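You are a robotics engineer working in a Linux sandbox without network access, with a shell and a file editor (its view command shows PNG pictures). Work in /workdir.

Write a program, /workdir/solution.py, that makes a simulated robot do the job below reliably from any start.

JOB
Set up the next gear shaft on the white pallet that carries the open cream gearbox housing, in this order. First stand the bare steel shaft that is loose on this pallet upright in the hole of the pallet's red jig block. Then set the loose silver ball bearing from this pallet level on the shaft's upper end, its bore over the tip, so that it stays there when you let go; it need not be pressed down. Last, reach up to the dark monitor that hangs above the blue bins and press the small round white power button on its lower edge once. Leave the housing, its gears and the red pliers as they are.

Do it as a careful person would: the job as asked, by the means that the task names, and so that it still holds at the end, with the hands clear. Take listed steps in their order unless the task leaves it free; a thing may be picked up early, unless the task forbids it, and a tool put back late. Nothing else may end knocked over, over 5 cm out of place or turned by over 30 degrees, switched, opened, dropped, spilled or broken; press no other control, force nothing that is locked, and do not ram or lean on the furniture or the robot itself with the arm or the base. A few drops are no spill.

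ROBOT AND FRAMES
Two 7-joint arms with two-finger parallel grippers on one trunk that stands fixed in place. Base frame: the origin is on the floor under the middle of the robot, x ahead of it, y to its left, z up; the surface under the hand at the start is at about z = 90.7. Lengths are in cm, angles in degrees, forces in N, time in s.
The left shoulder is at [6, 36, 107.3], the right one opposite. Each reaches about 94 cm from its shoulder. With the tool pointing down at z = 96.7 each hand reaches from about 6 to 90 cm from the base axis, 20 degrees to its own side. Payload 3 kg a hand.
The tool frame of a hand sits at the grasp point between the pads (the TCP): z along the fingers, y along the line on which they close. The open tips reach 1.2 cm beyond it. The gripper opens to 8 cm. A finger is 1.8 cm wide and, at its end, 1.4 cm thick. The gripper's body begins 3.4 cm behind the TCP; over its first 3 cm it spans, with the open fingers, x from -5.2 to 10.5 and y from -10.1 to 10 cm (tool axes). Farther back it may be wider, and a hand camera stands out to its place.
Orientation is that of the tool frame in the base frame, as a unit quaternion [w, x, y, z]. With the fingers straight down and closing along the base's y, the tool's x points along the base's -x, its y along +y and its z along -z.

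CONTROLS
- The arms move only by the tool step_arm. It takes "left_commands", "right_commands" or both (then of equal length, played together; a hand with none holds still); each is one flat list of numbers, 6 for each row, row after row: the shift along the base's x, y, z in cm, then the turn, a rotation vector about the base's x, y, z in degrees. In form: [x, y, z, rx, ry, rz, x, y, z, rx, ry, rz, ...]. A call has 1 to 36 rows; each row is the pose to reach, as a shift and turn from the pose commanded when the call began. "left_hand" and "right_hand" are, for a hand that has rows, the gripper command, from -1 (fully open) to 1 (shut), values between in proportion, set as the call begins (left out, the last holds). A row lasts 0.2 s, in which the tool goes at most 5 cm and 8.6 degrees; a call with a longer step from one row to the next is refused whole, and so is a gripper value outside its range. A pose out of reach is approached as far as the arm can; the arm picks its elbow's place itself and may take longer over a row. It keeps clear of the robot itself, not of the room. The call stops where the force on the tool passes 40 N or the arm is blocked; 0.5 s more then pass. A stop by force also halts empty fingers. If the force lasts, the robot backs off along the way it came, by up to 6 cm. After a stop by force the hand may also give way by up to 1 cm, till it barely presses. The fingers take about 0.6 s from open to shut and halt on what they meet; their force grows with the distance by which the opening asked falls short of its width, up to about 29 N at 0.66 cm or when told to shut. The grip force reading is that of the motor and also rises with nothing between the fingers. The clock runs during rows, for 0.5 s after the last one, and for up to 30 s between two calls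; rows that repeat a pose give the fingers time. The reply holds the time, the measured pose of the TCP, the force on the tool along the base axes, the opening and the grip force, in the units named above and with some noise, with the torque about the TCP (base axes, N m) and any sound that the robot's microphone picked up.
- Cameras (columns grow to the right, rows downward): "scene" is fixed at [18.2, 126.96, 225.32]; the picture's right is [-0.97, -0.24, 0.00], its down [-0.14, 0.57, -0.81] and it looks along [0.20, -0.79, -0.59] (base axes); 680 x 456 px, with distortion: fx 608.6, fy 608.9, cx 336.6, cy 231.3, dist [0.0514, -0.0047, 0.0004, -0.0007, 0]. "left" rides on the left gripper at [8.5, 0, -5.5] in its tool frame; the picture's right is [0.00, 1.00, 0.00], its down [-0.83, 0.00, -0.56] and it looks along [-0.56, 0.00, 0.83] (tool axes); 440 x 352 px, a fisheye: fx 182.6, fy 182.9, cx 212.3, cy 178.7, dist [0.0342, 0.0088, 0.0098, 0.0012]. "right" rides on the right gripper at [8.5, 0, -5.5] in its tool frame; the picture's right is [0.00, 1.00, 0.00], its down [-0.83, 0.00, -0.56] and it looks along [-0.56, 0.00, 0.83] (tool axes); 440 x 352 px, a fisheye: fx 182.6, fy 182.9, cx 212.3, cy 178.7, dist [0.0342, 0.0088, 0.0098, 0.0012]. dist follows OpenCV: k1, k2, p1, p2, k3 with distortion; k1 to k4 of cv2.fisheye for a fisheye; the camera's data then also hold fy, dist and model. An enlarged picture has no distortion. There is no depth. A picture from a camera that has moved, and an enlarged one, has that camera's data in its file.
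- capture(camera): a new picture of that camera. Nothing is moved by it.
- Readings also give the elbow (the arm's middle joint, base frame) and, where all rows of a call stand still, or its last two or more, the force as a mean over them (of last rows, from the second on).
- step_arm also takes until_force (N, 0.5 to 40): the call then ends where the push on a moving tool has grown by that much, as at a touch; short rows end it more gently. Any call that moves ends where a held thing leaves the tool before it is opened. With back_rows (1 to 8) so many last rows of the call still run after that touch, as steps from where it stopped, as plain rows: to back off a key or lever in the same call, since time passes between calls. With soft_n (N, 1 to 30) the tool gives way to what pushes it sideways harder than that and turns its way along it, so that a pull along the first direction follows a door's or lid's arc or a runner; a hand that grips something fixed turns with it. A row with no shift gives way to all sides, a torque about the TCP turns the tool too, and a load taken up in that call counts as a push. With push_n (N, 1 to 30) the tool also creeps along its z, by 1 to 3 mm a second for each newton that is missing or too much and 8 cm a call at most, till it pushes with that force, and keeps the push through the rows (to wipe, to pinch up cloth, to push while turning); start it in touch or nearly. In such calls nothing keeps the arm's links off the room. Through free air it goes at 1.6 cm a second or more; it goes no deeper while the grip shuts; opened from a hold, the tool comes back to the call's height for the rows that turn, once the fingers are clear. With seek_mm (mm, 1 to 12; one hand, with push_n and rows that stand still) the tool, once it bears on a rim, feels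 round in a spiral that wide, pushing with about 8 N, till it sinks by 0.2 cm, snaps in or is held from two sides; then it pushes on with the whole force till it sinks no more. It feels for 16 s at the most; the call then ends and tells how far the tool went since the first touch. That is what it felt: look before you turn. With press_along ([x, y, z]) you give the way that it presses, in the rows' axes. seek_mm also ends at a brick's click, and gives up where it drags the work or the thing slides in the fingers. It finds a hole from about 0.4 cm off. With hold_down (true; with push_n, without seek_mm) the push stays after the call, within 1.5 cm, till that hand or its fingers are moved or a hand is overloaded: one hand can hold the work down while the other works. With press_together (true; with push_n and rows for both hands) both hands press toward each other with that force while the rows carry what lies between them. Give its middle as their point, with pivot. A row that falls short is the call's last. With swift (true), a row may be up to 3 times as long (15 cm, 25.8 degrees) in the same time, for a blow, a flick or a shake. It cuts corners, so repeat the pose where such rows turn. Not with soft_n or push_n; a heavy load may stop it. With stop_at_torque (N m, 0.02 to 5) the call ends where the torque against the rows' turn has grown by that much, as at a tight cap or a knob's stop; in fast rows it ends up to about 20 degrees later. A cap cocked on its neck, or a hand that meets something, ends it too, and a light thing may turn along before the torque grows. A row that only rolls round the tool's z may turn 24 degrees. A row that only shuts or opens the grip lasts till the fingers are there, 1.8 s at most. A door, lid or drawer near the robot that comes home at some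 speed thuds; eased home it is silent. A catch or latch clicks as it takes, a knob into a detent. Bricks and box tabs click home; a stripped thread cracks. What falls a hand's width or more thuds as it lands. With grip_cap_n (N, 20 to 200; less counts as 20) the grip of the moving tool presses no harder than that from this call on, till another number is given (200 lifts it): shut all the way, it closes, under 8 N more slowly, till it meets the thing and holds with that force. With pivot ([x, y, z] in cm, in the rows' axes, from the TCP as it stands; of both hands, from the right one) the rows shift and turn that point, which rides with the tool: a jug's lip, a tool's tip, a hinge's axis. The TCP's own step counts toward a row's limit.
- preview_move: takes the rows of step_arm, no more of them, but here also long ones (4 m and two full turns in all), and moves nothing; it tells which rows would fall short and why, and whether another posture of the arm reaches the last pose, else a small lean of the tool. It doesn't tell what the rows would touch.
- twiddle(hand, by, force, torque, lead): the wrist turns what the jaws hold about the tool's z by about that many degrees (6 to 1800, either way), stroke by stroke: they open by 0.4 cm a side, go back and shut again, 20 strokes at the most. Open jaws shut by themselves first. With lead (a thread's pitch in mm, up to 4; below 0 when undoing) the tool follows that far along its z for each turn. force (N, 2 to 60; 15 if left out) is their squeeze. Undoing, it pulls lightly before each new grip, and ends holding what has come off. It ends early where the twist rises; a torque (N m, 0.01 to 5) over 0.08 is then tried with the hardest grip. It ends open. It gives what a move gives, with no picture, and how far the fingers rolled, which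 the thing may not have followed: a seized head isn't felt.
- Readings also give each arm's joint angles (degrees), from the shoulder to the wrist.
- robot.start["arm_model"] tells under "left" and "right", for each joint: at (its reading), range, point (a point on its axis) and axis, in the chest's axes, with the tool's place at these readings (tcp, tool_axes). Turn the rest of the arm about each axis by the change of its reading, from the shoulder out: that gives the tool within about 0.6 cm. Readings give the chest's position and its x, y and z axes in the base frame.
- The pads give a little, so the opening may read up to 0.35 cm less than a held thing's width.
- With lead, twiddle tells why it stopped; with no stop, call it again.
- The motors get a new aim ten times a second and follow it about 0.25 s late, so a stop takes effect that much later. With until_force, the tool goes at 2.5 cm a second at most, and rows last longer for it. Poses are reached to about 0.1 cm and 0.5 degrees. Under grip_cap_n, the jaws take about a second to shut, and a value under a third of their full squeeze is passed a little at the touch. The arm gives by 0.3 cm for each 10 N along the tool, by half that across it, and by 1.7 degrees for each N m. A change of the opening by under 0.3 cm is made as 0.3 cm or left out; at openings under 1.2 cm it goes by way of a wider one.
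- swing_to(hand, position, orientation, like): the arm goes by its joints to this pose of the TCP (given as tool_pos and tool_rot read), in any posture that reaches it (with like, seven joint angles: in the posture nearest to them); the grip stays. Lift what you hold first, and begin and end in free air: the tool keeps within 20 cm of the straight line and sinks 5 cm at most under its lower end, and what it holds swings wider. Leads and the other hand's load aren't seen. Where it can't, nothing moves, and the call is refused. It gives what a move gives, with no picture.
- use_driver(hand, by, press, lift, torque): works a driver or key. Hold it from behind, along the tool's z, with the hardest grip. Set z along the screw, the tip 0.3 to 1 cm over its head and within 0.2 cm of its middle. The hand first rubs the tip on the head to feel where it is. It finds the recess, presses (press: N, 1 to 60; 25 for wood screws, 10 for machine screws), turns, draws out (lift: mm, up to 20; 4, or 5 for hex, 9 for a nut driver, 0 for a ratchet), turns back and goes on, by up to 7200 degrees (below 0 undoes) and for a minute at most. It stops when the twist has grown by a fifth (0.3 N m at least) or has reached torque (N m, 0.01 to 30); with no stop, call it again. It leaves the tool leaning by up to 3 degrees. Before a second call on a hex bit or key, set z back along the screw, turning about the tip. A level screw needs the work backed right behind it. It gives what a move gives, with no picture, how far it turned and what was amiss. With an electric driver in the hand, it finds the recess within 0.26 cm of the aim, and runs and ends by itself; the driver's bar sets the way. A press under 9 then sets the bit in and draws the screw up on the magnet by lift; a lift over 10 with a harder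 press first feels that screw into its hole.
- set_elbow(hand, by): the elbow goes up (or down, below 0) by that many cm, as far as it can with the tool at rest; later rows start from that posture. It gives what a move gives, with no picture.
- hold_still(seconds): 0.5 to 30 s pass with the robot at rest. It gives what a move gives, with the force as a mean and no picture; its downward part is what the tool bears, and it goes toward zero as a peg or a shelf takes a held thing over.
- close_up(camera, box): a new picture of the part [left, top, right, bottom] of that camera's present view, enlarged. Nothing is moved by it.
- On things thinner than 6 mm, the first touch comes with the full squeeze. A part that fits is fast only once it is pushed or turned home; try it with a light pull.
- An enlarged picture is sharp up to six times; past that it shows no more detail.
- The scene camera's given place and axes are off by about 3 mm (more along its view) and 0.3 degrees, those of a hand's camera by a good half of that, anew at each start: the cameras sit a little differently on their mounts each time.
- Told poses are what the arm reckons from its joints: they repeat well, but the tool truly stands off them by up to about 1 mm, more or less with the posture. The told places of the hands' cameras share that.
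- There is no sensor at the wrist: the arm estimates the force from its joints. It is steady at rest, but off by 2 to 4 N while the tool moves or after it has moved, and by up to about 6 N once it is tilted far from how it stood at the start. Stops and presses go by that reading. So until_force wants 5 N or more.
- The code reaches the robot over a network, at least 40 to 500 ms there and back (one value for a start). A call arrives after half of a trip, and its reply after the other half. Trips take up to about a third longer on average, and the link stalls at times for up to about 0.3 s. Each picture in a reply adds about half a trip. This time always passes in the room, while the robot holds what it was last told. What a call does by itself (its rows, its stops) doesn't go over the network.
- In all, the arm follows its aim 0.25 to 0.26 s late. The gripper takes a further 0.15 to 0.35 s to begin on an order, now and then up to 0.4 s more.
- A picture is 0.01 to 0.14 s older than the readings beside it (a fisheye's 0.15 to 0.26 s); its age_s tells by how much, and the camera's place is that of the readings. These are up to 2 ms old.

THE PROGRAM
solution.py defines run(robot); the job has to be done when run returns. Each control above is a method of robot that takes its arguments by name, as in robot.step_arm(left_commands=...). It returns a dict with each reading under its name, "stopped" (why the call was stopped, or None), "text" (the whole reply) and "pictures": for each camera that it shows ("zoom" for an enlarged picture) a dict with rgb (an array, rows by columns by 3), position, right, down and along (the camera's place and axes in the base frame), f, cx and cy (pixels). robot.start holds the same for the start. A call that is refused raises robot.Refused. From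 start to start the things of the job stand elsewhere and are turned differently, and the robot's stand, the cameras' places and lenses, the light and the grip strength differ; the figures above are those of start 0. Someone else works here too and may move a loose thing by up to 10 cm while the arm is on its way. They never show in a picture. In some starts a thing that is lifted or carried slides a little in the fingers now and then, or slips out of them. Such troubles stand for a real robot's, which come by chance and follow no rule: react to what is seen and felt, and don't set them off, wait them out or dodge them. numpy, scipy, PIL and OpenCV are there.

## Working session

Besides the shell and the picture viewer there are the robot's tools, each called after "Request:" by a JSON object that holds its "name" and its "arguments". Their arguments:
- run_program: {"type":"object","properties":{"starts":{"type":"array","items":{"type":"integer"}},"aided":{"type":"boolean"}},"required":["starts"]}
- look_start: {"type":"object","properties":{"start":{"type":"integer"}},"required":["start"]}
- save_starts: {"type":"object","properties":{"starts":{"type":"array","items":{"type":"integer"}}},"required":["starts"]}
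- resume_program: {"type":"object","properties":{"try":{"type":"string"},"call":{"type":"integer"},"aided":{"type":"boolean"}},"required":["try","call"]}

Start 0 reads:
clock: 0.0
left_tool_pos: [57.33, 35.98, 130.64]
left_tool_rot: [0.0, 0.0, 1.0, 0.0]
left_contact_force: [0.0, 0.0, 0.0]
left_moment: [0.0, 0.0, 0.0]
left_opening: 7.99
left_gripper_force: 0.0
left_joint angles: [2.4, -5.8, -2.2, 90.5, -0.2, 95.3, 0.2]
left_elbow: [11.0, 36.09, 139.59]
right_tool_pos: [57.29, -35.94, 130.6]
right_tool_rot: [0.0, 0.0, 1.0, 0.0]
right_contact_force: [0.0, 0.0, 0.0]
right_moment: [0.0, 0.0, 0.0]
right_opening: 7.99
right_gripper_force: 0.0
right_joint angles: [3.8, -5.8, -3.5, 90.4, -0.4, 95.3, 0.3]
right_elbow: [11.0, -36.19, 139.61]
chest position: [0.0, -0.01, 107.31]
chest axes: [[1.0, 0.0, 0.0], [0.0, 1.0, 0.0], [0.0, 0.0, 1.0]]
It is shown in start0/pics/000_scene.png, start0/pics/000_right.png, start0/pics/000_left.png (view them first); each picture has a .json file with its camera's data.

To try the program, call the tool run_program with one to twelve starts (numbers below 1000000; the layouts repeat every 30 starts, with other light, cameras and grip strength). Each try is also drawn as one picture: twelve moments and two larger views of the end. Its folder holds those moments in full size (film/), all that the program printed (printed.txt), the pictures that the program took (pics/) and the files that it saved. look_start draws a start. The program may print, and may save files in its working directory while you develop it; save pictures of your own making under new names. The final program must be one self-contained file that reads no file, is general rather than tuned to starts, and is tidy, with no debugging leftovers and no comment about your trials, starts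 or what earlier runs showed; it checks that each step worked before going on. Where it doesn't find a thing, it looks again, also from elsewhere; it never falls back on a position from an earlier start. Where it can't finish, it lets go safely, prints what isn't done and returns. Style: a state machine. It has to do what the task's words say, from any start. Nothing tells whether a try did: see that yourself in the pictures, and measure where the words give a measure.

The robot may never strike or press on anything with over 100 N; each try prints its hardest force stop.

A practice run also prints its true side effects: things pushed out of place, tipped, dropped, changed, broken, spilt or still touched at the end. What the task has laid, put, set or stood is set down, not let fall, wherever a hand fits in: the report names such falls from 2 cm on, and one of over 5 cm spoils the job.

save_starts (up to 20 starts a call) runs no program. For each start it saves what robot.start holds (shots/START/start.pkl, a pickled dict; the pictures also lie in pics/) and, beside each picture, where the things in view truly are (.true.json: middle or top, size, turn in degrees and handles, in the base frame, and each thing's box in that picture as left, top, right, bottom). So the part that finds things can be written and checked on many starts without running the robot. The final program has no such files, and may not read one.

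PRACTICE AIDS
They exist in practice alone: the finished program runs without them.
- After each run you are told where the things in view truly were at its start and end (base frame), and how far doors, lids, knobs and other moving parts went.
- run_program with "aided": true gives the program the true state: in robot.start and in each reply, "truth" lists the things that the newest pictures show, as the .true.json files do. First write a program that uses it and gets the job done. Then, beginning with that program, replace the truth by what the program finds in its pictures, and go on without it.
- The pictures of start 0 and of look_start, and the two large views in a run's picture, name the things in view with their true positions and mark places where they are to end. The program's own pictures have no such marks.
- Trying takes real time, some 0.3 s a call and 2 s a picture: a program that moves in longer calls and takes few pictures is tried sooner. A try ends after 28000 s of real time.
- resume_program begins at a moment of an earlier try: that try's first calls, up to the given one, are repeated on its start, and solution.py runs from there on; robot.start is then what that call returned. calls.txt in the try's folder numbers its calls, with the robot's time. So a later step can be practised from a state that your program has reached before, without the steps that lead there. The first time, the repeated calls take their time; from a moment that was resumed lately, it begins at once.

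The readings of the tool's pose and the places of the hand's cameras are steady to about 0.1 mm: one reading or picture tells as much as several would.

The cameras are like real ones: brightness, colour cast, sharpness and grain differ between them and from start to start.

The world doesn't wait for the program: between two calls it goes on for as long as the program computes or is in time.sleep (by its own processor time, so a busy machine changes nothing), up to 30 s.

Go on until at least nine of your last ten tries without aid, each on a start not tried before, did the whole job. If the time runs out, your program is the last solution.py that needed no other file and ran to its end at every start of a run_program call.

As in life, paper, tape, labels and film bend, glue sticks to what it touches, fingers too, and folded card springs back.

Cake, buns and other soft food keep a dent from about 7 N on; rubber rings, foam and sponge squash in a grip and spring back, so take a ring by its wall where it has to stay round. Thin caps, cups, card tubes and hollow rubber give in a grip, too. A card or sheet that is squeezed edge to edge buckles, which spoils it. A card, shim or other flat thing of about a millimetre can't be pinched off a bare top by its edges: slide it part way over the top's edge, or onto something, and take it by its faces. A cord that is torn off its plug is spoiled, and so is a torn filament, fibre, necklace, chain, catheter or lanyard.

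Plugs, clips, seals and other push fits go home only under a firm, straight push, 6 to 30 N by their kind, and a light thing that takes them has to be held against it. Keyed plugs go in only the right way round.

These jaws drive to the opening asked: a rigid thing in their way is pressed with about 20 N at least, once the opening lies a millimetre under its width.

```bash
cd /workdir; ls -laR . | head -50; cat start0/pics/*.json; nproc; free -g; python3 -c "import cv2, numpy, scipy; print(cv2.__version__, numpy.__version__, scipy.__version__)"; pip list 2>/dev/null
```

```text
.:
total 16
drwxr-xr-x  4 agent agent 4096 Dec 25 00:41 .
drwxr-xr-x 22 root  root  4096 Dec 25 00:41 ..
drwxr-xr-x  2 agent agent 4096 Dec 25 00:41 pics
drwxr-xr-x  3 agent agent 4096 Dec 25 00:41 start0

./pics:
total 8
drwxr-xr-x 2 agent agent 4096 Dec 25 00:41 .
drwxr-xr-x 4 agent agent 4096 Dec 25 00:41 ..

./start0:
total 12
drwxr-xr-x 3 agent agent 4096 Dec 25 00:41 .
drwxr-xr-x 4 agent agent 4096 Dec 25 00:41 ..
drwxr-xr-x 2 agent agent 4096 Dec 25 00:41 pics

./start0/pics:
total 1016
drwxr-xr-x 2 agent agent   4096 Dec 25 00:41 .
drwxr-xr-x 3 agent agent   4096 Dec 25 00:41 ..
-rw-r--r-- 1 agent agent    268 Jan  1  1970 000_left.json
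-rw-r--r-- 1 agent agent 262461 Jan  1  1970 000_left.png
-rw-r--r-- 1 agent agent    269 Jan  1  1970 000_right.json
-rw-r--r-- 1 agent agent 267517 Jan  1  1970 000_right.png
-rw-r--r-- 1 agent agent    276 Jan  1  1970 000_scene.json
-rw-r--r-- 1 agent agent 481163 Jan  1  1970 000_scene.png
{"position": [48.85, 36.0, 136.17], "right": [-0.0004, 1.0, -0.0008], "down": [0.8266, 0.0008, 0.5629], "along": [0.5629, -0.0005, -0.8266], "f": 182.6, "cx": 212.3, "cy": 178.7, "fy": 182.9, "dist": [0.0342, 0.0088, 0.0098, 0.0012], "model": "fisheye", "age_s": 0.24}{"position": [48.79, -35.94, 136.15], "right": [-0.0008, 1.0, -0.0015], "down": [0.8272, 0.0015, 0.562], "along": [0.562, -0.0008, -0.8272], "f": 182.6, "cx": 212.3, "cy": 178.7, "fy": 182.9, "dist": [0.0342, 0.0088, 0.0098, 0.0012], "model": "fisheye", "age_s": 0.228}{"position": [18.2, 126.96, 225.32], "right": [-0.9699, -0.2435, 0.0], "down": [-0.1425, 0.5677, -0.8108], "along": [0.1974, -0.7864, -0.5853], "f": 608.6, "cx": 336.6, "cy": 231.3, "fy": 608.9, "dist": [0.0514, -0.0047, 0.0004, -0.0007, 0], "model": "radial", "age_s": 0.096}2
               total        used        free      shared  buff/cache   available
Mem:               3           0           3           0           0           3
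Swap:              0           0           0
4.12.0 2.3.5 1.16.1
```

View /workdir/start0/pics/000_scene.png

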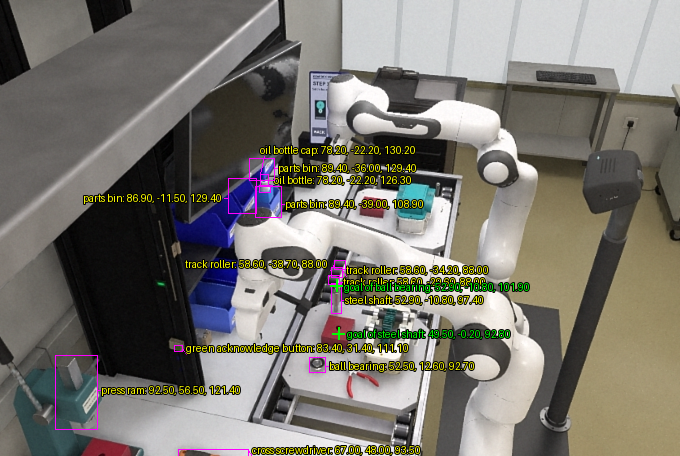

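View /workdir/start0/pics/000_left.png

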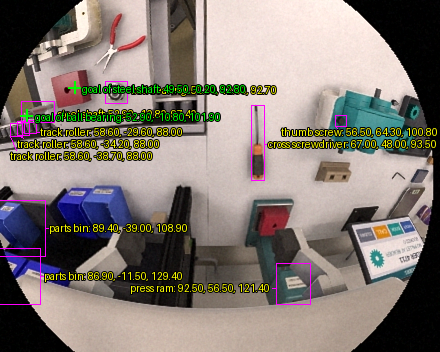

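View /workdir/start0/pics/000_right.png

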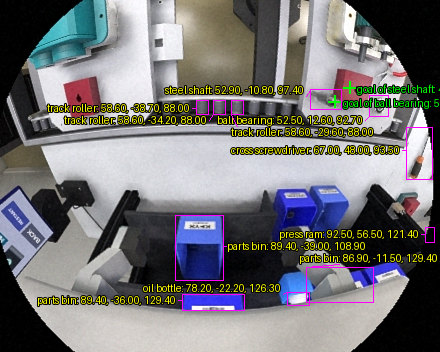

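Request:
{"name": "save_starts", "arguments": {"starts": [0,1,2,3,4,5,6,7,8,9,10,11,12,13,14,15,16,17,18,19]}}

```text
shots/0: start.pkl, pics/000_scene.true.json, pics/000_right.true.json, pics/000_left.true.json
shots/1: start.pkl, pics/000_scene.true.json, pics/000_right.true.json, pics/000_left.true.json
shots/2: start.pkl, pics/000_scene.true.json, pics/000_right.true.json, pics/000_left.true.json
shots/3: start.pkl, pics/000_scene.true.json, pics/000_right.true.json, pics/000_left.true.json
shots/4: start.pkl, pics/000_scene.true.json, pics/000_right.true.json, pics/000_left.true.json
shots/5: start.pkl, pics/000_scene.true.json, pics/000_right.true.json, pics/000_left.true.json
shots/6: start.pkl, pics/000_scene.true.json, pics/000_right.true.json, pics/000_left.true.json
shots/7: start.pkl, pics/000_scene.true.json, pics/000_right.true.json, pics/000_left.true.json
shots/8: start.pkl, pics/000_scene.true.json, pics/000_right.true.json, pics/000_left.true.json
shots/9: start.pkl, pics/000_scene.true.json, pics/000_right.true.json, pics/000_left.true.json
shots/10: start.pkl, pics/000_scene.true.json, pics/000_right.true.json, pics/000_left.true.json
shots/11: start.pkl, pics/000_scene.true.json, pics/000_right.true.json, pics/000_left.true.json
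shots/12: start.pkl, pics/000_scene.true.json, pics/000_right.true.json, pics/000_left.true.json
shots/13: start.pkl, pics/000_scene.true.json, pics/000_right.true.json, pics/000_left.true.json
shots/14: start.pkl, pics/000_scene.true.json, pics/000_right.true.json, pics/000_left.true.json
shots/15: start.pkl, pics/000_scene.true.json, pics/000_right.true.json, pics/000_left.true.json
shots/16: start.pkl, pics/000_scene.true.json, pics/000_right.true.json, pics/000_left.true.json
shots/17: start.pkl, pics/000_scene.true.json, pics/000_right.true.json, pics/000_left.true.json
shots/18: start.pkl, pics/000_scene.true.json, pics/000_right.true.json, pics/000_left.true.json
shots/19: start.pkl, pics/000_scene.true.json, pics/000_right.true.json, pics/000_left.true.json
```

```bash
cd /workdir; ls shots/0 shots/0/pics; for c in scene left right; do echo $c; cat shots/0/pics/000_$c.true.json; echo; done; python3 -c "
import pickle
d=pickle.load(open('shots/0/start.pkl','rb'))
for k,v in d.items():
    if k=='pictures':
        for c,p in v.items(): print(c,{a:(b if a!='rgb' else b.shape) for a,b in p.items()})
    else: print(k,':',v)
"
```

```text
shots/0:
pics
start.pkl

shots/0/pics:
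000_left.json
000_left.png
000_left.true.json
000_right.json
000_right.png
000_right.true.json
000_scene.json
000_scene.png
000_scene.true.json
scene
{"time_s": 0.0, "things": [{"name": "steel shaft", "centre": [52.9, -10.8, 97.4], "size": [2.9, 2.9, 10.8], "yaw": -112.0, "tilt": 0, "foot_top_z": [92.0, 102.8], "box": [331, 283, 341, 313]}, {"name": "near jig's hole", "top": [49.5, -0.2, 92.8], "size": [1.6, 1.6], "yaw": 89.0}, {"name": "ball bearing", "centre": [52.5, 12.6, 92.7], "size": [4.7, 4.7, 1.4], "yaw": -175.0, "tilt": 0, "foot_top_z": [92.0, 93.4], "box": [309, 357, 325, 372]}, {"name": "mouth of the shaft's upper journal", "top": [52.9, -10.8, 101.9], "size": [4.7, 4.7], "yaw": -112.0}, {"name": "oil bottle cap", "centre": [78.2, -22.2, 130.2], "size": [2.1, 2.1, 3.6], "yaw": -180.0, "tilt": 0, "foot_top_z": [128.4, 132.0], "box": [260, 174, 268, 186]}, {"name": "oil bottle", "centre": [78.2, -22.2, 126.3], "size": [3.2, 3.2, 5.7], "yaw": -180.0, "tilt": 0, "foot_top_z": [123.5, 129.2], "box": [259, 185, 270, 192]}, {"name": "green acknowledge button", "centre": [83.4, 31.4, 111.1], "handles": [[83.4, 31.6, 111.1]], "moves": "slides", "axis": [0.0, -1.0, 0.0], "now": -0.0, "shut_open": [0.0, 0.3], "box": [174, 345, 182, 351]}, {"name": "parts bin", "centre": [89.4, -36.0, 129.4], "size": [16.0, 10.2, 10.8], "yaw": -180.0, "tilt": 0, "foot_top_z": [124.0, 134.8], "box": [249, 158, 274, 180]}, {"name": "parts bin", "centre": [86.9, -11.5, 129.4], "size": [16.0, 10.2, 10.8], "yaw": 180.0, "tilt": 0, "foot_top_z": [124.0, 134.8], "box": [228, 178, 256, 213]}, {"name": "parts bin", "centre": [89.4, -39.0, 108.9], "size": [16.0, 10.2, 9.8], "yaw": -180.0, "tilt": 0, "foot_top_z": [104.0, 113.8], "box": [255, 186, 281, 217]}, {"name": "thumb screw", "centre": [56.5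, 64.3, 100.8], "size": [1.8, 1.8, 3.4], "yaw": 180.0, "tilt": 0, "foot_top_z": [99.0, 102.5]}, {"name": "cross screwdriver", "centre": [67.0, 48.0, 93.5], "size": [20.4, 3.4, 3.1], "yaw": -172.0, "tilt": 0, "foot_top_z": [92.0, 95.1], "handles": [[72.6, 48.8, 93.5]], "box": [178, 449, 248, 464]}, {"name": "press ram", "centre": [92.5, 56.5, 121.4], "moves": "slides", "axis": [0.0, 0.0, -1.0], "now": -0.0, "shut_open": [0.0, 6.1], "box": [55, 355, 97, 429]}, {"name": "track roller", "centre": [58.6, -34.2, 88.0], "moves": "turns", "axis": [-1.0, 0.0, 0.0], "pivot": [58.6, -34.2, 88.0], "now": 0.0, "shut_open": [0.0, 360.0], "box": [331, 267, 342, 277]}, {"name": "track roller", "centre": [58.6, -38.7, 88.0], "moves": "turns", "axis": [-1.0, 0.0, 0.0], "pivot": [58.6, -38.7, 88.0], "now": 0.0, "shut_open": [0.0, 360.0], "box": [334, 260, 345, 269]}, {"name": "track roller", "centre": [58.6, -29.6, 88.0], "moves": "turns", "axis": [-1.0, 0.0, 0.0], "pivot": [58.6, -29.6, 88.0], "now": 0.0, "shut_open": [0.0, 360.0], "box": [328, 275, 339, 284]}]}
left
{"time_s": 0.0, "things": [{"name": "steel shaft", "centre": [52.9, -10.8, 97.4], "size": [2.9, 2.9, 10.8], "yaw": -112.0, "tilt": 0, "foot_top_z": [92.0, 102.8], "box": [21, 101, 54, 122]}, {"name": "near jig's hole", "top": [49.5, -0.2, 92.8], "size": [1.6, 1.6], "yaw": 89.0}, {"name": "ball bearing", "centre": [52.5, 12.6, 92.7], "size": [4.7, 4.7, 1.4], "yaw": -175.0, "tilt": 0, "foot_top_z": [92.0, 93.4], "box": [105, 81, 127, 103]}, {"name": "mouth of the shaft's upper journal", "top": [52.9, -10.8, 101.9], "size": [4.7, 4.7], "yaw": -112.0}, {"name": "oil bottle cap", "centre": [78.2, -22.2, 130.2], "size": [2.1, 2.1, 3.6], "yaw": -180.0, "tilt": 0, "foot_top_z": [128.4, 132.0]}, {"name": "oil bottle", "centre": [78.2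, -22.2, 126.3], "size": [3.2, 3.2, 5.7], "yaw": -180.0, "tilt": 0, "foot_top_z": [123.5, 129.2]}, {"name": "green acknowledge button", "centre": [83.4, 31.4, 111.1], "handles": [[83.4, 31.6, 111.1]], "moves": "slides", "axis": [0.0, -1.0, 0.0], "now": -0.0, "shut_open": [0.0, 0.3]}, {"name": "parts bin", "centre": [89.4, -36.0, 129.4], "size": [16.0, 10.2, 10.8], "yaw": -180.0, "tilt": 0, "foot_top_z": [124.0, 134.8]}, {"name": "parts bin", "centre": [86.9, -11.5, 129.4], "size": [16.0, 10.2, 10.8], "yaw": 180.0, "tilt": 0, "foot_top_z": [124.0, 134.8], "box": [-6, 248, 40, 304]}, {"name": "parts bin", "centre": [89.4, -39.0, 108.9], "size": [16.0, 10.2, 9.8], "yaw": -180.0, "tilt": 0, "foot_top_z": [104.0, 113.8], "box": [-11, 200, 45, 256]}, {"name": "thumb screw", "centre": [56.5, 64.3, 100.8], "size": [1.8, 1.8, 3.4], "yaw": 180.0, "tilt": 0, "foot_top_z": [99.0, 102.5], "box": [335, 115, 346, 126]}, {"name": "cross screwdriver", "centre": [67.0, 48.0, 93.5], "size": [20.4, 3.4, 3.1], "yaw": -172.0, "tilt": 0, "foot_top_z": [92.0, 95.1], "handles": [[72.6, 48.8, 93.5]], "box": [251, 105, 264, 180]}, {"name": "press ram", "centre": [92.5, 56.5, 121.4], "moves": "slides", "axis": [0.0, 0.0, -1.0], "now": -0.0, "shut_open": [0.0, 6.1], "box": [276, 263, 310, 304]}, {"name": "track roller", "centre": [58.6, -34.2, 88.0], "moves": "turns", "axis": [-1.0, 0.0, 0.0], "pivot": [58.6, -34.2, 88.0], "now": 0.0, "shut_open": [0.0, 360.0], "box": [17, 121, 29, 135]}, {"name": "track roller", "centre": [58.6, -38.7, 88.0], "moves": "turns", "axis": [-1.0, 0.0, 0.0], "pivot": [58.6, -38.7, 88.0], "now": 0.0, "shut_open": [0.0, 360.0], "box": [10, 123, 22, 136]}, {"name": "track roller", "centre": [58.6, -29.6, 88.0], "moves": "turns", "axis": [-1.0, 0.0, 0.0], "pivot": [58.6, -29.6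, 88.0], "now": 0.0, "shut_open": [0.0, 360.0], "box": [24, 120, 36, 133]}]}
right
{"time_s": 0.0, "things": [{"name": "steel shaft", "centre": [52.9, -10.8, 97.4], "size": [2.9, 2.9, 10.8], "yaw": -112.0, "tilt": 0, "foot_top_z": [92.0, 102.8], "box": [310, 89, 341, 109]}, {"name": "near jig's hole", "top": [49.5, -0.2, 92.8], "size": [1.6, 1.6], "yaw": 89.0}, {"name": "ball bearing", "centre": [52.5, 12.6, 92.7], "size": [4.7, 4.7, 1.4], "yaw": -175.0, "tilt": 0, "foot_top_z": [92.0, 93.4], "box": [369, 95, 388, 116]}, {"name": "mouth of the shaft's upper journal", "top": [52.9, -10.8, 101.9], "size": [4.7, 4.7], "yaw": -112.0}, {"name": "oil bottle cap", "centre": [78.2, -22.2, 130.2], "size": [2.1, 2.1, 3.6], "yaw": -180.0, "tilt": 0, "foot_top_z": [128.4, 132.0]}, {"name": "oil bottle", "centre": [78.2, -22.2, 126.3], "size": [3.2, 3.2, 5.7], "yaw": -180.0, "tilt": 0, "foot_top_z": [123.5, 129.2], "box": [287, 292, 309, 305]}, {"name": "green acknowledge button", "centre": [83.4, 31.4, 111.1], "handles": [[83.4, 31.6, 111.1]], "moves": "slides", "axis": [0.0, -1.0, 0.0], "now": -0.0, "shut_open": [0.0, 0.3]}, {"name": "parts bin", "centre": [89.4, -36.0, 129.4], "size": [16.0, 10.2, 10.8], "yaw": -180.0, "tilt": 0, "foot_top_z": [124.0, 134.8], "box": [182, 294, 244, 310]}, {"name": "parts bin", "centre": [86.9, -11.5, 129.4], "size": [16.0, 10.2, 10.8], "yaw": 180.0, "tilt": 0, "foot_top_z": [124.0, 134.8], "box": [306, 267, 373, 302]}, {"name": "parts bin", "centre": [89.4, -39.0, 108.9], "size": [16.0, 10.2, 9.8], "yaw": -180.0, "tilt": 0, "foot_top_z": [104.0, 113.8], "box": [175, 215, 223, 280]}, {"name": "thumb screw", "centre": [56.5, 64.3, 100.8], "size": [1.8, 1.8, 3.4], "yaw": 180.0, "tilt": 0, "foot_top_z": [99.0, 102.5]}, {"name": "cross screwdriver", "centre":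 [67.0, 48.0, 93.5], "size": [20.4, 3.4, 3.1], "yaw": -172.0, "tilt": 0, "foot_top_z": [92.0, 95.1], "handles": [[72.6, 48.8, 93.5]], "box": [406, 127, 432, 179]}, {"name": "press ram", "centre": [92.5, 56.5, 121.4], "moves": "slides", "axis": [0.0, 0.0, -1.0], "now": -0.0, "shut_open": [0.0, 6.1], "box": [425, 227, 434, 242]}, {"name": "track roller", "centre": [58.6, -34.2, 88.0], "moves": "turns", "axis": [-1.0, 0.0, 0.0], "pivot": [58.6, -34.2, 88.0], "now": 0.0, "shut_open": [0.0, 360.0], "box": [213, 100, 225, 114]}, {"name": "track roller", "centre": [58.6, -38.7, 88.0], "moves": "turns", "axis": [-1.0, 0.0, 0.0], "pivot": [58.6, -38.7, 88.0], "now": 0.0, "shut_open": [0.0, 360.0], "box": [196, 100, 208, 114]}, {"name": "track roller", "centre": [58.6, -29.6, 88.0], "moves": "turns", "axis": [-1.0, 0.0, 0.0], "pivot": [58.6, -29.6, 88.0], "now": 0.0, "shut_open": [0.0, 360.0], "box": [231, 100, 243, 114]}]}
stopped : None
text : clock: 0.0
left_tool_pos: [57.33, 35.98, 130.64]
left_tool_rot: [0.0, 0.0, 1.0, 0.0]
left_contact_force: [0.0, 0.0, 0.0]
left_moment: [0.0, 0.0, 0.0]
left_opening: 7.99
left_gripper_force: 0.0
left_joint angles: [2.4, -5.8, -2.2, 90.5, -0.2, 95.3, 0.2]
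left_elbow: [11.0, 36.09, 139.59]
right_tool_pos: [57.29, -35.94, 130.6]
right_tool_rot: [0.0, 0.0, 1.0, 0.0]
right_contact_force: [0.0, 0.0, 0.0]
right_moment: [0.0, 0.0, 0.0]
right_opening: 7.99
right_gripper_force: 0.0
right_joint angles: [3.8, -5.8, -3.5, 90.4, -0.4, 95.3, 0.3]
right_elbow: [11.0, -36.19, 139.61]
chest position: [0.0, -0.01, 107.31]
chest axes: [[1.0, 0.0, 0.0], [0.0, 1.0, 0.0], [0.0, 0.0, 1.0]]
clock : 0.0
left_tool_pos : [57.33, 35.98, 130.64]
left_tool_rot : [0.0, 0.0, 1.0, 0.0]
left_contact_force : [0.0, 0.0, 0.0]
left_moment : [0.0, 0.0, 0.0]
left_opening : 7.99
left_gripper_force : 0.0
left_joint angles : [2.4, -5.8, -2.2, 90.5, -0.2, 95.3, 0.2]
left_elbow : [11.0, 36.09, 139.59]
right_tool_pos : [57.29, -35.94, 130.6]
right_tool_rot : [0.0, 0.0, 1.0, 0.0]
right_contact_force : [0.0, 0.0, 0.0]
right_moment : [0.0, 0.0, 0.0]
right_opening : 7.99
right_gripper_force : 0.0
right_joint angles : [3.8, -5.8, -3.5, 90.4, -0.4, 95.3, 0.3]
right_elbow : [11.0, -36.19, 139.61]
chest position : [0.0, -0.01, 107.31]
chest axes : [[1.0, 0.0, 0.0], [0.0, 1.0, 0.0], [0.0, 0.0, 1.0]]
scene {'position': array([ 18.2 , 126.96, 225.32]), 'right': array([-0.9699, -0.2435,  0.    ]), 'down': array([-0.1425,  0.5677, -0.8108]), 'along': array([ 0.1974, -0.7864, -0.5853]), 'f': 608.6, 'cx': 336.6, 'cy': 231.3, 'fy': 608.9, 'dist': array([ 0.0514, -0.0047,  0.0004, -0.0007,  0.    ]), 'model': 'radial', 'age_s': 0.096, 'rgb': (456, 680, 3)}
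right {'position': array([ 48.79, -35.94, 136.15]), 'right': array([-8.0e-04,  1.0e+00, -1.5e-03]), 'down': array([0.8272, 0.0015, 0.562 ]), 'along': array([ 5.620e-01, -8.000e-04, -8.272e-01]), 'f': 182.6, 'cx': 212.3, 'cy': 178.7, 'fy': 182.9, 'dist': array([0.0342, 0.0088, 0.0098, 0.0012]), 'model': 'fisheye', 'age_s': 0.228, 'rgb': (352, 440, 3)}
left {'position': array([ 48.85,  36.  , 136.17]), 'right': array([-4.e-04,  1.e+00, -8.e-04]), 'down': array([8.266e-01, 8.000e-04, 5.629e-01]), 'along': array([ 5.629e-01, -5.000e-04, -8.266e-01]), 'f': 182.6, 'cx': 212.3, 'cy': 178.7, 'fy': 182.9, 'dist': array([0.0342, 0.0088, 0.0098, 0.0012]), 'model': 'fisheye', 'age_s': 0.24, 'rgb': (352, 440, 3)}
arm_model : {'left': {'at': [2.37, -5.77, -2.19, 90.46, -0.22, 95.28, 0.17], 'range': [[-164.0, 164.0], [-99.0, 99.0], [-164.0, 164.0], [6.0, 174.0], [-164.0, 164.0], [-33.0, 179.0], [-209.0, 119.0]], 'point': [[6.0, 36.0, 0.0], [6.0, 36.0, 0.0], [2.83, 36.13, 31.44], [11.04, 36.11, 32.27], [48.51, 36.03, 44.03], [48.51, 36.03, 44.03], [57.31, 36.0, 33.34]], 'axis': [[0.0, 0.0, -1.0], [0.0414, 0.9991, 0.0], [0.1004, -0.0042, -0.9949], [0.0033, 1.0, -0.0038], [-0.9957, 0.003, -0.0925], [0.003, 1.0, 0.0], [-0.0004, 0.0, 1.0]], 'slides': [False, False, False, False, False, False, False], 'tcp': [57.32, 36.0, 23.34], 'tool_axes': [[-1.0, 0.0, -0.0004], [0.0, 1.0, 0.0], [0.0004, 0.0, -1.0]]}, 'right': {'at': [3.82, -5.75, -3.47, 90.43, -0.38, 95.35, 0.31], 'range': [[-164.0, 164.0], [-99.0, 99.0], [-164.0, 164.0], [6.0, 174.0], [-164.0, 164.0], [-33.0, 179.0], [-209.0, 119.0]], 'point': [[6.0, -36.0, 0.0], [6.0, -36.0, 0.0], [2.84, -36.21, 31.44], [11.05, -36.16, 32.27], [48.52, -36.0, 44.04], [48.52, -36.0, 44.04], [57.31, -35.96, 33.33]], 'axis': [[0.0, 0.0, 1.0], [-0.0665, 0.9978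, 0.0], [-0.1001, -0.0067, 0.995], [-0.0063, 1.0, 0.0061], [0.9957, 0.0057, 0.0926], [-0.0056, 1.0, -0.0005], [-0.0006, -0.0005, -1.0]], 'slides': [False, False, False, False, False, False, False], 'tcp': [57.3, -35.96, 23.33], 'tool_axes': [[-1.0, -0.0003, 0.0006], [-0.0003, 1.0, -0.0005], [-0.0006, -0.0005, -1.0]]}}
```

Request:
{"name": "save_starts", "arguments": {"starts": [20,21,22,23,24,25,26,27,28,29]}}

```text
shots/20: start.pkl, pics/000_scene.true.json, pics/000_right.true.json, pics/000_left.true.json
shots/21: start.pkl, pics/000_scene.true.json, pics/000_right.true.json, pics/000_left.true.json
shots/22: start.pkl, pics/000_scene.true.json, pics/000_right.true.json, pics/000_left.true.json
shots/23: start.pkl, pics/000_scene.true.json, pics/000_right.true.json, pics/000_left.true.json
shots/24: start.pkl, pics/000_scene.true.json, pics/000_right.true.json, pics/000_left.true.json
shots/25: start.pkl, pics/000_scene.true.json, pics/000_right.true.json, pics/000_left.true.json
shots/26: start.pkl, pics/000_scene.true.json, pics/000_right.true.json, pics/000_left.true.json
shots/27: start.pkl, pics/000_scene.true.json, pics/000_right.true.json, pics/000_left.true.json
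shots/28: start.pkl, pics/000_scene.true.json, pics/000_right.true.json, pics/000_left.true.json
shots/29: start.pkl, pics/000_scene.true.json, pics/000_right.true.json, pics/000_left.true.json
```

```bash
cd /workdir; python3 -c "
import pickle,json
names=set()
for s in range(30):
    d=pickle.load(open(f'shots/{s}/start.pkl','rb'))
    T={}
    for c in ['scene','left','right']:
        for t in json.load(open(f'shots/{s}/pics/000_{c}.true.json'))['things']:
            T[t['name']]=t; names.add(t['name'])
    g=lambda n,k:T.get(n,{}).get(k)
    print(s,'shaft',g('steel shaft','centre'),g('steel shaft','size'),g('steel shaft','tilt'),'hole',g('near jig\'s hole','top'),g('near jig\'s hole','yaw'),'brg',g('ball bearing','centre'),g('ball bearing','size'), 'green',g('green acknowledge button','centre'))
    print('    ',d['left_tool_pos'],d['right_tool_pos'],d['chest position'],d['pictures']['scene']['position'], d['pictures']['scene']['f'], d['pictures']['left']['f'],d['pictures']['left']['rgb'].shape)
print(names)
"
```

```text
0 shaft [52.9, -10.8, 97.4] [2.9, 2.9, 10.8] 0 hole [49.5, -0.2, 92.8] 89.0 brg [52.5, 12.6, 92.7] [4.7, 4.7, 1.4] green [83.4, 31.4, 111.1]
     [57.33, 35.98, 130.64] [57.29, -35.94, 130.6] [0.0, -0.01, 107.31] [ 18.2  126.96 225.32] 608.6 182.6 (352, 440, 3)
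1 shaft [62.0, -17.0, 97.4] [2.9, 2.9, 10.8] 0 hole [60.8, -2.1, 92.8] 5.0 brg [62.0, 7.9, 92.7] [4.7, 4.7, 1.4] green [88.5, 21.4, 111.1]
     [57.32, 36.01, 130.61] [57.32, -35.98, 130.6] [-0.03, -0.01, 107.29] [ 63.92  59.57 191.45] 423.9 182.6 (352, 440, 3)
2 shaft [49.6, -9.2, 97.4] [2.9, 2.9, 10.8] 1 hole [57.8, -3.8, 92.8] 179.0 brg [58.9, 7.5, 92.7] [4.7, 4.7, 1.4] green None
     [57.28, 35.99, 130.66] [57.31, -36.01, 130.62] [-0.02, 0.0, 107.3] [ -4.57 -54.99 223.94] 608.6 182.6 (352, 440, 3)
3 shaft [50.8, -13.1, 97.4] [2.9, 2.9, 10.8] 0 hole [61.3, -6.1, 92.8] -73.0 brg [59.6, 9.6, 92.7] [4.7, 4.7, 1.4] green [88.5, 26.4, 111.1]
     [57.29, 35.99, 130.65] [57.31, -36.06, 130.66] [0.01, 0.0, 107.3] [ 83.25  68.62 173.5 ] 371.6 182.6 (352, 440, 3)
4 shaft [62.7, -14.4, 97.4] [2.9, 2.9, 10.8] 0 hole [57.2, -1.1, 92.8] 180.0 brg [63.7, 10.0, 92.7] [4.7, 4.7, 1.4] green [88.5, 26.4, 111.1]
     [57.32, 35.95, 130.71] [57.34, -35.98, 130.63] [0.01, -0.01, 107.29] [ -2.52 117.12 224.2 ] 608.6 182.6 (352, 440, 3)
5 shaft [57.6, -10.7, 97.4] [2.9, 2.9, 10.8] 0 hole [64.7, 1.7, 92.8] 1.0 brg [64.0, 14.4, 92.7] [4.7, 4.7, 1.4] green None
     [57.3, 35.99, 130.62] [57.32, -36.04, 130.65] [-0.0, 0.0, 107.32] [ 74.26  48.08 202.32] 494.2 182.6 (352, 440, 3)
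6 shaft [69.9, -13.5, 97.4] [2.9, 2.9, 10.8] 0 hole [61.5, -5.1, 92.8] 168.0 brg [67.4, 4.7, 92.7] [4.7, 4.7, 1.4] green None
     [57.31, 35.95, 130.61] [57.31, -35.94, 130.67] [0.0, -0.01, 107.3] [ 83.82  56.03 190.54] 448.2 182.6 (352, 440, 3)
7 shaft [54.6, -0.8, 97.4] [2.9, 2.9, 10.8] 0 hole [64.5, -0.1, 92.8] 166.0 brg [63.3, 14.0, 92.7] [4.7, 4.7, 1.4] green None
     [57.28, 35.95, 130.68] [57.31, -36.01, 130.63] [-0.0, -0.01, 107.28] [ 92.15  57.2  187.4 ] 415.9 182.6 (352, 440, 3)
8 shaft [64.8, -3.9, 97.4] [2.9, 2.9, 10.8] 0 hole [56.8, -1.4, 92.8] -175.0 brg [60.5, 8.8, 92.7] [4.7, 4.7, 1.4] green None
     [57.32, 36.02, 130.6] [57.31, -35.99, 130.61] [-0.0, 0.01, 107.3] [ 81.6   54.7  191.85] 456.7 182.6 (352, 440, 3)
9 shaft [55.0, -13.6, 97.4] [2.9, 2.9, 10.8] 0 hole [60.2, -3.1, 92.8] 176.0 brg [58.4, 7.6, 92.7] [4.7, 4.7, 1.4] green None
     [57.34, 36.02, 130.62] [57.32, -36.02, 130.63] [0.01, 0.0, 107.29] [ 68.78  57.74 192.15] 446.9 182.6 (352, 440, 3)
10 shaft [45.1, -15.4, 97.4] [2.9, 2.9, 10.8] 0 hole [56.7, -16.4, 92.8] -2.0 brg [56.1, 4.6, 92.7] [4.7, 4.7, 1.4] green None
     [57.37, 35.97, 130.66] [57.33, -36.0, 130.61] [-0.01, 0.01, 107.3] [  7.35 -34.57 202.53] 425.7 182.6 (352, 440, 3)
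11 shaft [55.7, -15.8, 97.4] [2.9, 2.9, 10.8] 0 hole [57.2, -1.1, 92.8] 180.0 brg [61.5, 10.5, 92.7] [4.7, 4.7, 1.4] green None
     [57.31, 35.97, 130.61] [57.35, -35.95, 130.55] [0.0, 0.0, 107.3] [ 77.02  51.36 196.99] 462.0 182.6 (352, 440, 3)
12 shaft [62.8, -16.6, 97.4] [2.9, 2.9, 10.8] 0 hole [60.3, -7.1, 92.8] -4.0 brg [57.7, 3.5, 92.7] [4.7, 4.7, 1.4] green None
     [57.31, 36.01, 130.64] [57.33, -36.0, 130.62] [0.01, -0.02, 107.28] [ 72.82  46.59 201.53] 489.8 182.6 (352, 440, 3)
13 shaft [64.6, -14.6, 97.4] [2.9, 2.9, 10.8] 0 hole [65.9, -5.3, 92.8] -114.0 brg [67.6, 7.0, 92.7] [4.7, 4.7, 1.4] green None
     [57.33, 36.02, 130.62] [57.32, -36.0, 130.64] [0.0, 0.01, 107.31] [ 88.93  53.89 191.33] 424.7 182.6 (352, 440, 3)
14 shaft [61.2, -9.2, 97.4] [2.9, 2.9, 10.8] 0 hole [66.2, 1.5, 92.8] 9.0 brg [66.9, 11.3, 92.7] [4.7, 4.7, 1.4] green None
     [57.3, 35.96, 130.71] [57.32, -36.0, 130.66] [-0.01, 0.01, 107.3] [ 76.    46.89 202.41] 509.0 182.6 (352, 440, 3)
15 shaft [52.1, -13.7, 97.4] [2.9, 2.9, 10.8] 0 hole [57.2, -6.1, 92.8] 180.0 brg [60.6, 9.5, 92.7] [4.7, 4.7, 1.4] green [88.5, 21.4, 111.1]
     [57.33, 35.99, 130.67] [57.32, -36.03, 130.58] [-0.01, 0.0, 107.32] [ 67.44  51.95 198.74] 452.1 182.6 (352, 440, 3)
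16 shaft [56.1, -10.6, 97.4] [2.9, 2.9, 10.8] 0 hole [60.1, -1.8, 92.8] 98.0 brg [63.3, 9.8, 92.7] [4.7, 4.7, 1.4] green [88.5, 26.4, 111.1]
     [57.29, 36.01, 130.67] [57.35, -36.08, 130.66] [-0.02, -0.0, 107.29] [ 74.92  64.87 184.54] 402.9 182.6 (352, 440, 3)
17 shaft [63.5, -8.2, 97.4] [2.9, 2.9, 10.8] 0 hole [65.6, 0.9, 92.8] 158.0 brg [65.3, 13.0, 92.7] [4.7, 4.7, 1.4] green [93.4, 26.4, 111.1]
     [57.37, 36.06, 130.65] [57.32, -35.97, 130.61] [0.0, -0.01, 107.28] [ 66.41  68.26 184.95] 393.9 182.6 (352, 440, 3)
18 shaft [68.4, -9.8, 97.4] [2.9, 2.9, 10.8] 0 hole [62.2, -1.1, 92.8] 180.0 brg [63.2, 6.9, 92.7] [4.7, 4.7, 1.4] green None
     [57.31, 36.02, 130.62] [57.31, -36.01, 130.61] [-0.0, -0.01, 107.3] [ 75.35  59.05 190.28] 442.2 182.6 (352, 440, 3)
19 shaft [51.2, -20.9, 97.4] [2.9, 2.9, 10.8] 0 hole [60.4, -11.6, 92.8] -2.0 brg [57.6, -0.6, 92.7] [4.7, 4.7, 1.4] green [88.5, 21.4, 111.1]
     [57.31, 36.0, 130.62] [57.31, -36.0, 130.64] [0.02, -0.01, 107.3] [ 74.77  75.07 223.56] 608.6 182.6 (352, 440, 3)
20 shaft [55.1, -10.6, 97.4] [2.9, 2.9, 10.8] 0 hole [52.2, 3.9, 92.8] 180.0 brg [57.7, 12.7, 92.7] [4.7, 4.7, 1.4] green None
     [57.33, 35.92, 130.65] [57.32, -35.99, 130.71] [-0.0, -0.02, 107.29] [  7.75 -40.7  194.58] 423.2 182.6 (352, 440, 3)
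21 shaft [66.1, -9.3, 97.4] [2.9, 2.9, 10.8] 0 hole [62.2, 3.9, 92.8] 180.0 brg [67.3, 14.4, 92.7] [4.7, 4.7, 1.4] green None
     [57.32, 36.02, 130.66] [57.33, -36.0, 130.62] [-0.01, -0.01, 107.29] [ 84.68  51.35 198.59] 473.0 182.6 (352, 440, 3)
22 shaft [53.1, -11.3, 97.4] [2.9, 2.9, 10.8] 0 hole [58.8, 0.9, 92.8] 3.0 brg [57.7, 14.0, 92.7] [4.7, 4.7, 1.4] green None
     [57.32, 36.05, 130.62] [57.31, -35.98, 130.61] [-0.0, 0.02, 107.3] [ 88.24  58.95 184.89] 405.7 182.6 (352, 440, 3)
23 shaft [52.5, -16.0, 97.4] [2.9, 2.9, 10.8] 0 hole [59.7, -4.1, 92.8] 79.0 brg [62.3, 12.2, 92.7] [4.7, 4.7, 1.4] green None
     [57.35, 35.94, 130.57] [57.33, -36.02, 130.63] [0.0, -0.0, 107.3] [ 65.97  49.8  202.02] 495.6 182.6 (352, 440, 3)
24 shaft [54.9, -11.6, 97.4] [2.9, 2.9, 10.8] 0 hole [57.0, -0.7, 92.8] -156.0 brg [57.8, 13.9, 92.7] [4.7, 4.7, 1.4] green None
     [57.33, 35.95, 130.58] [57.3, -35.99, 130.62] [-0.01, 0.01, 107.28] [ 79.09  67.65 179.67] 383.2 182.6 (352, 440, 3)
25 shaft [55.7, -11.5, 97.4] [2.9, 2.9, 10.8] 0 hole [54.3, -2.8, 92.8] 102.0 brg [52.7, 13.2, 92.7] [4.7, 4.7, 1.4] green None
     [57.31, 35.99, 130.65] [57.35, -36.01, 130.64] [0.01, -0.0, 107.28] [ 78.9   50.14 195.24] 453.1 182.6 (352, 440, 3)
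26 shaft [55.2, -8.3, 97.4] [2.9, 2.9, 10.8] 0 hole [57.2, -1.1, 92.8] 180.0 brg [61.4, 9.8, 92.7] [4.7, 4.7, 1.4] green None
     [57.31, 36.0, 130.6] [57.31, -36.07, 130.56] [-0.01, 0.02, 107.3] [ 72.99  53.25 196.34] 460.1 182.6 (352, 440, 3)
27 shaft [49.8, -11.3, 97.4] [2.9, 2.9, 10.8] 0 hole [61.5, -3.4, 92.8] 6.0 brg [58.8, 9.2, 92.7] [4.7, 4.7, 1.4] green None
     [57.31, 35.94, 130.59] [57.31, -36.06, 130.63] [-0.0, 0.01, 107.3] [ 71.65  55.23 194.42] 449.9 182.6 (352, 440, 3)
28 shaft [50.7, -7.7, 97.4] [2.9, 2.9, 10.8] 0 hole [61.5, -3.4, 92.8] -104.0 brg [63.7, 7.7, 92.7] [4.7, 4.7, 1.4] green None
     [57.34, 35.97, 130.59] [57.33, -36.0, 130.66] [0.01, 0.01, 107.3] [ 20.48 -41.72 201.5 ] 454.6 182.6 (352, 440, 3)
29 shaft [49.3, -2.9, 97.4] [2.9, 2.9, 10.8] 0 hole [53.5, -12.4, 92.8] 5.0 brg [63.4, 11.1, 92.7] [4.7, 4.7, 1.4] green None
     [57.31, 36.01, 130.62] [57.32, -36.03, 130.64] [0.0, -0.01, 107.3] [ 69.96  57.92 194.55] 443.2 182.6 (352, 440, 3)
{'5 mm hex driver bit', 'small gear assembly', 'parts bin', 'green acknowledge button', 'circlip', "mouth of the shaft's upper journal", 'washer', 'steel shaft', 'gearbox cover', 'large gear assembly', 'pliers handle', 'finished output shaft', 'gearbox housing', 'output shaft', 'shaft jig', 'oil bottle cap', 'cross screwdriver', '4 mm hex driver bit', 'press ram', 'input shaft', 'thumb screw', 'monitor power button', 'ball bearing', 'track roller', 'nut', 'finished input shaft', 'oil bottle', "near jig's hole"}
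```

```bash
cd /workdir; mkdir -p view; python3 -c "
import cv2
im=cv2.imread('shots/0/pics/000_scene.png'); cv2.imwrite('view/a.png',cv2.resize(im,None,fx=2.5,fy=2.5,interpolation=cv2.INTER_CUBIC))
"
```

```text
(no output)
```

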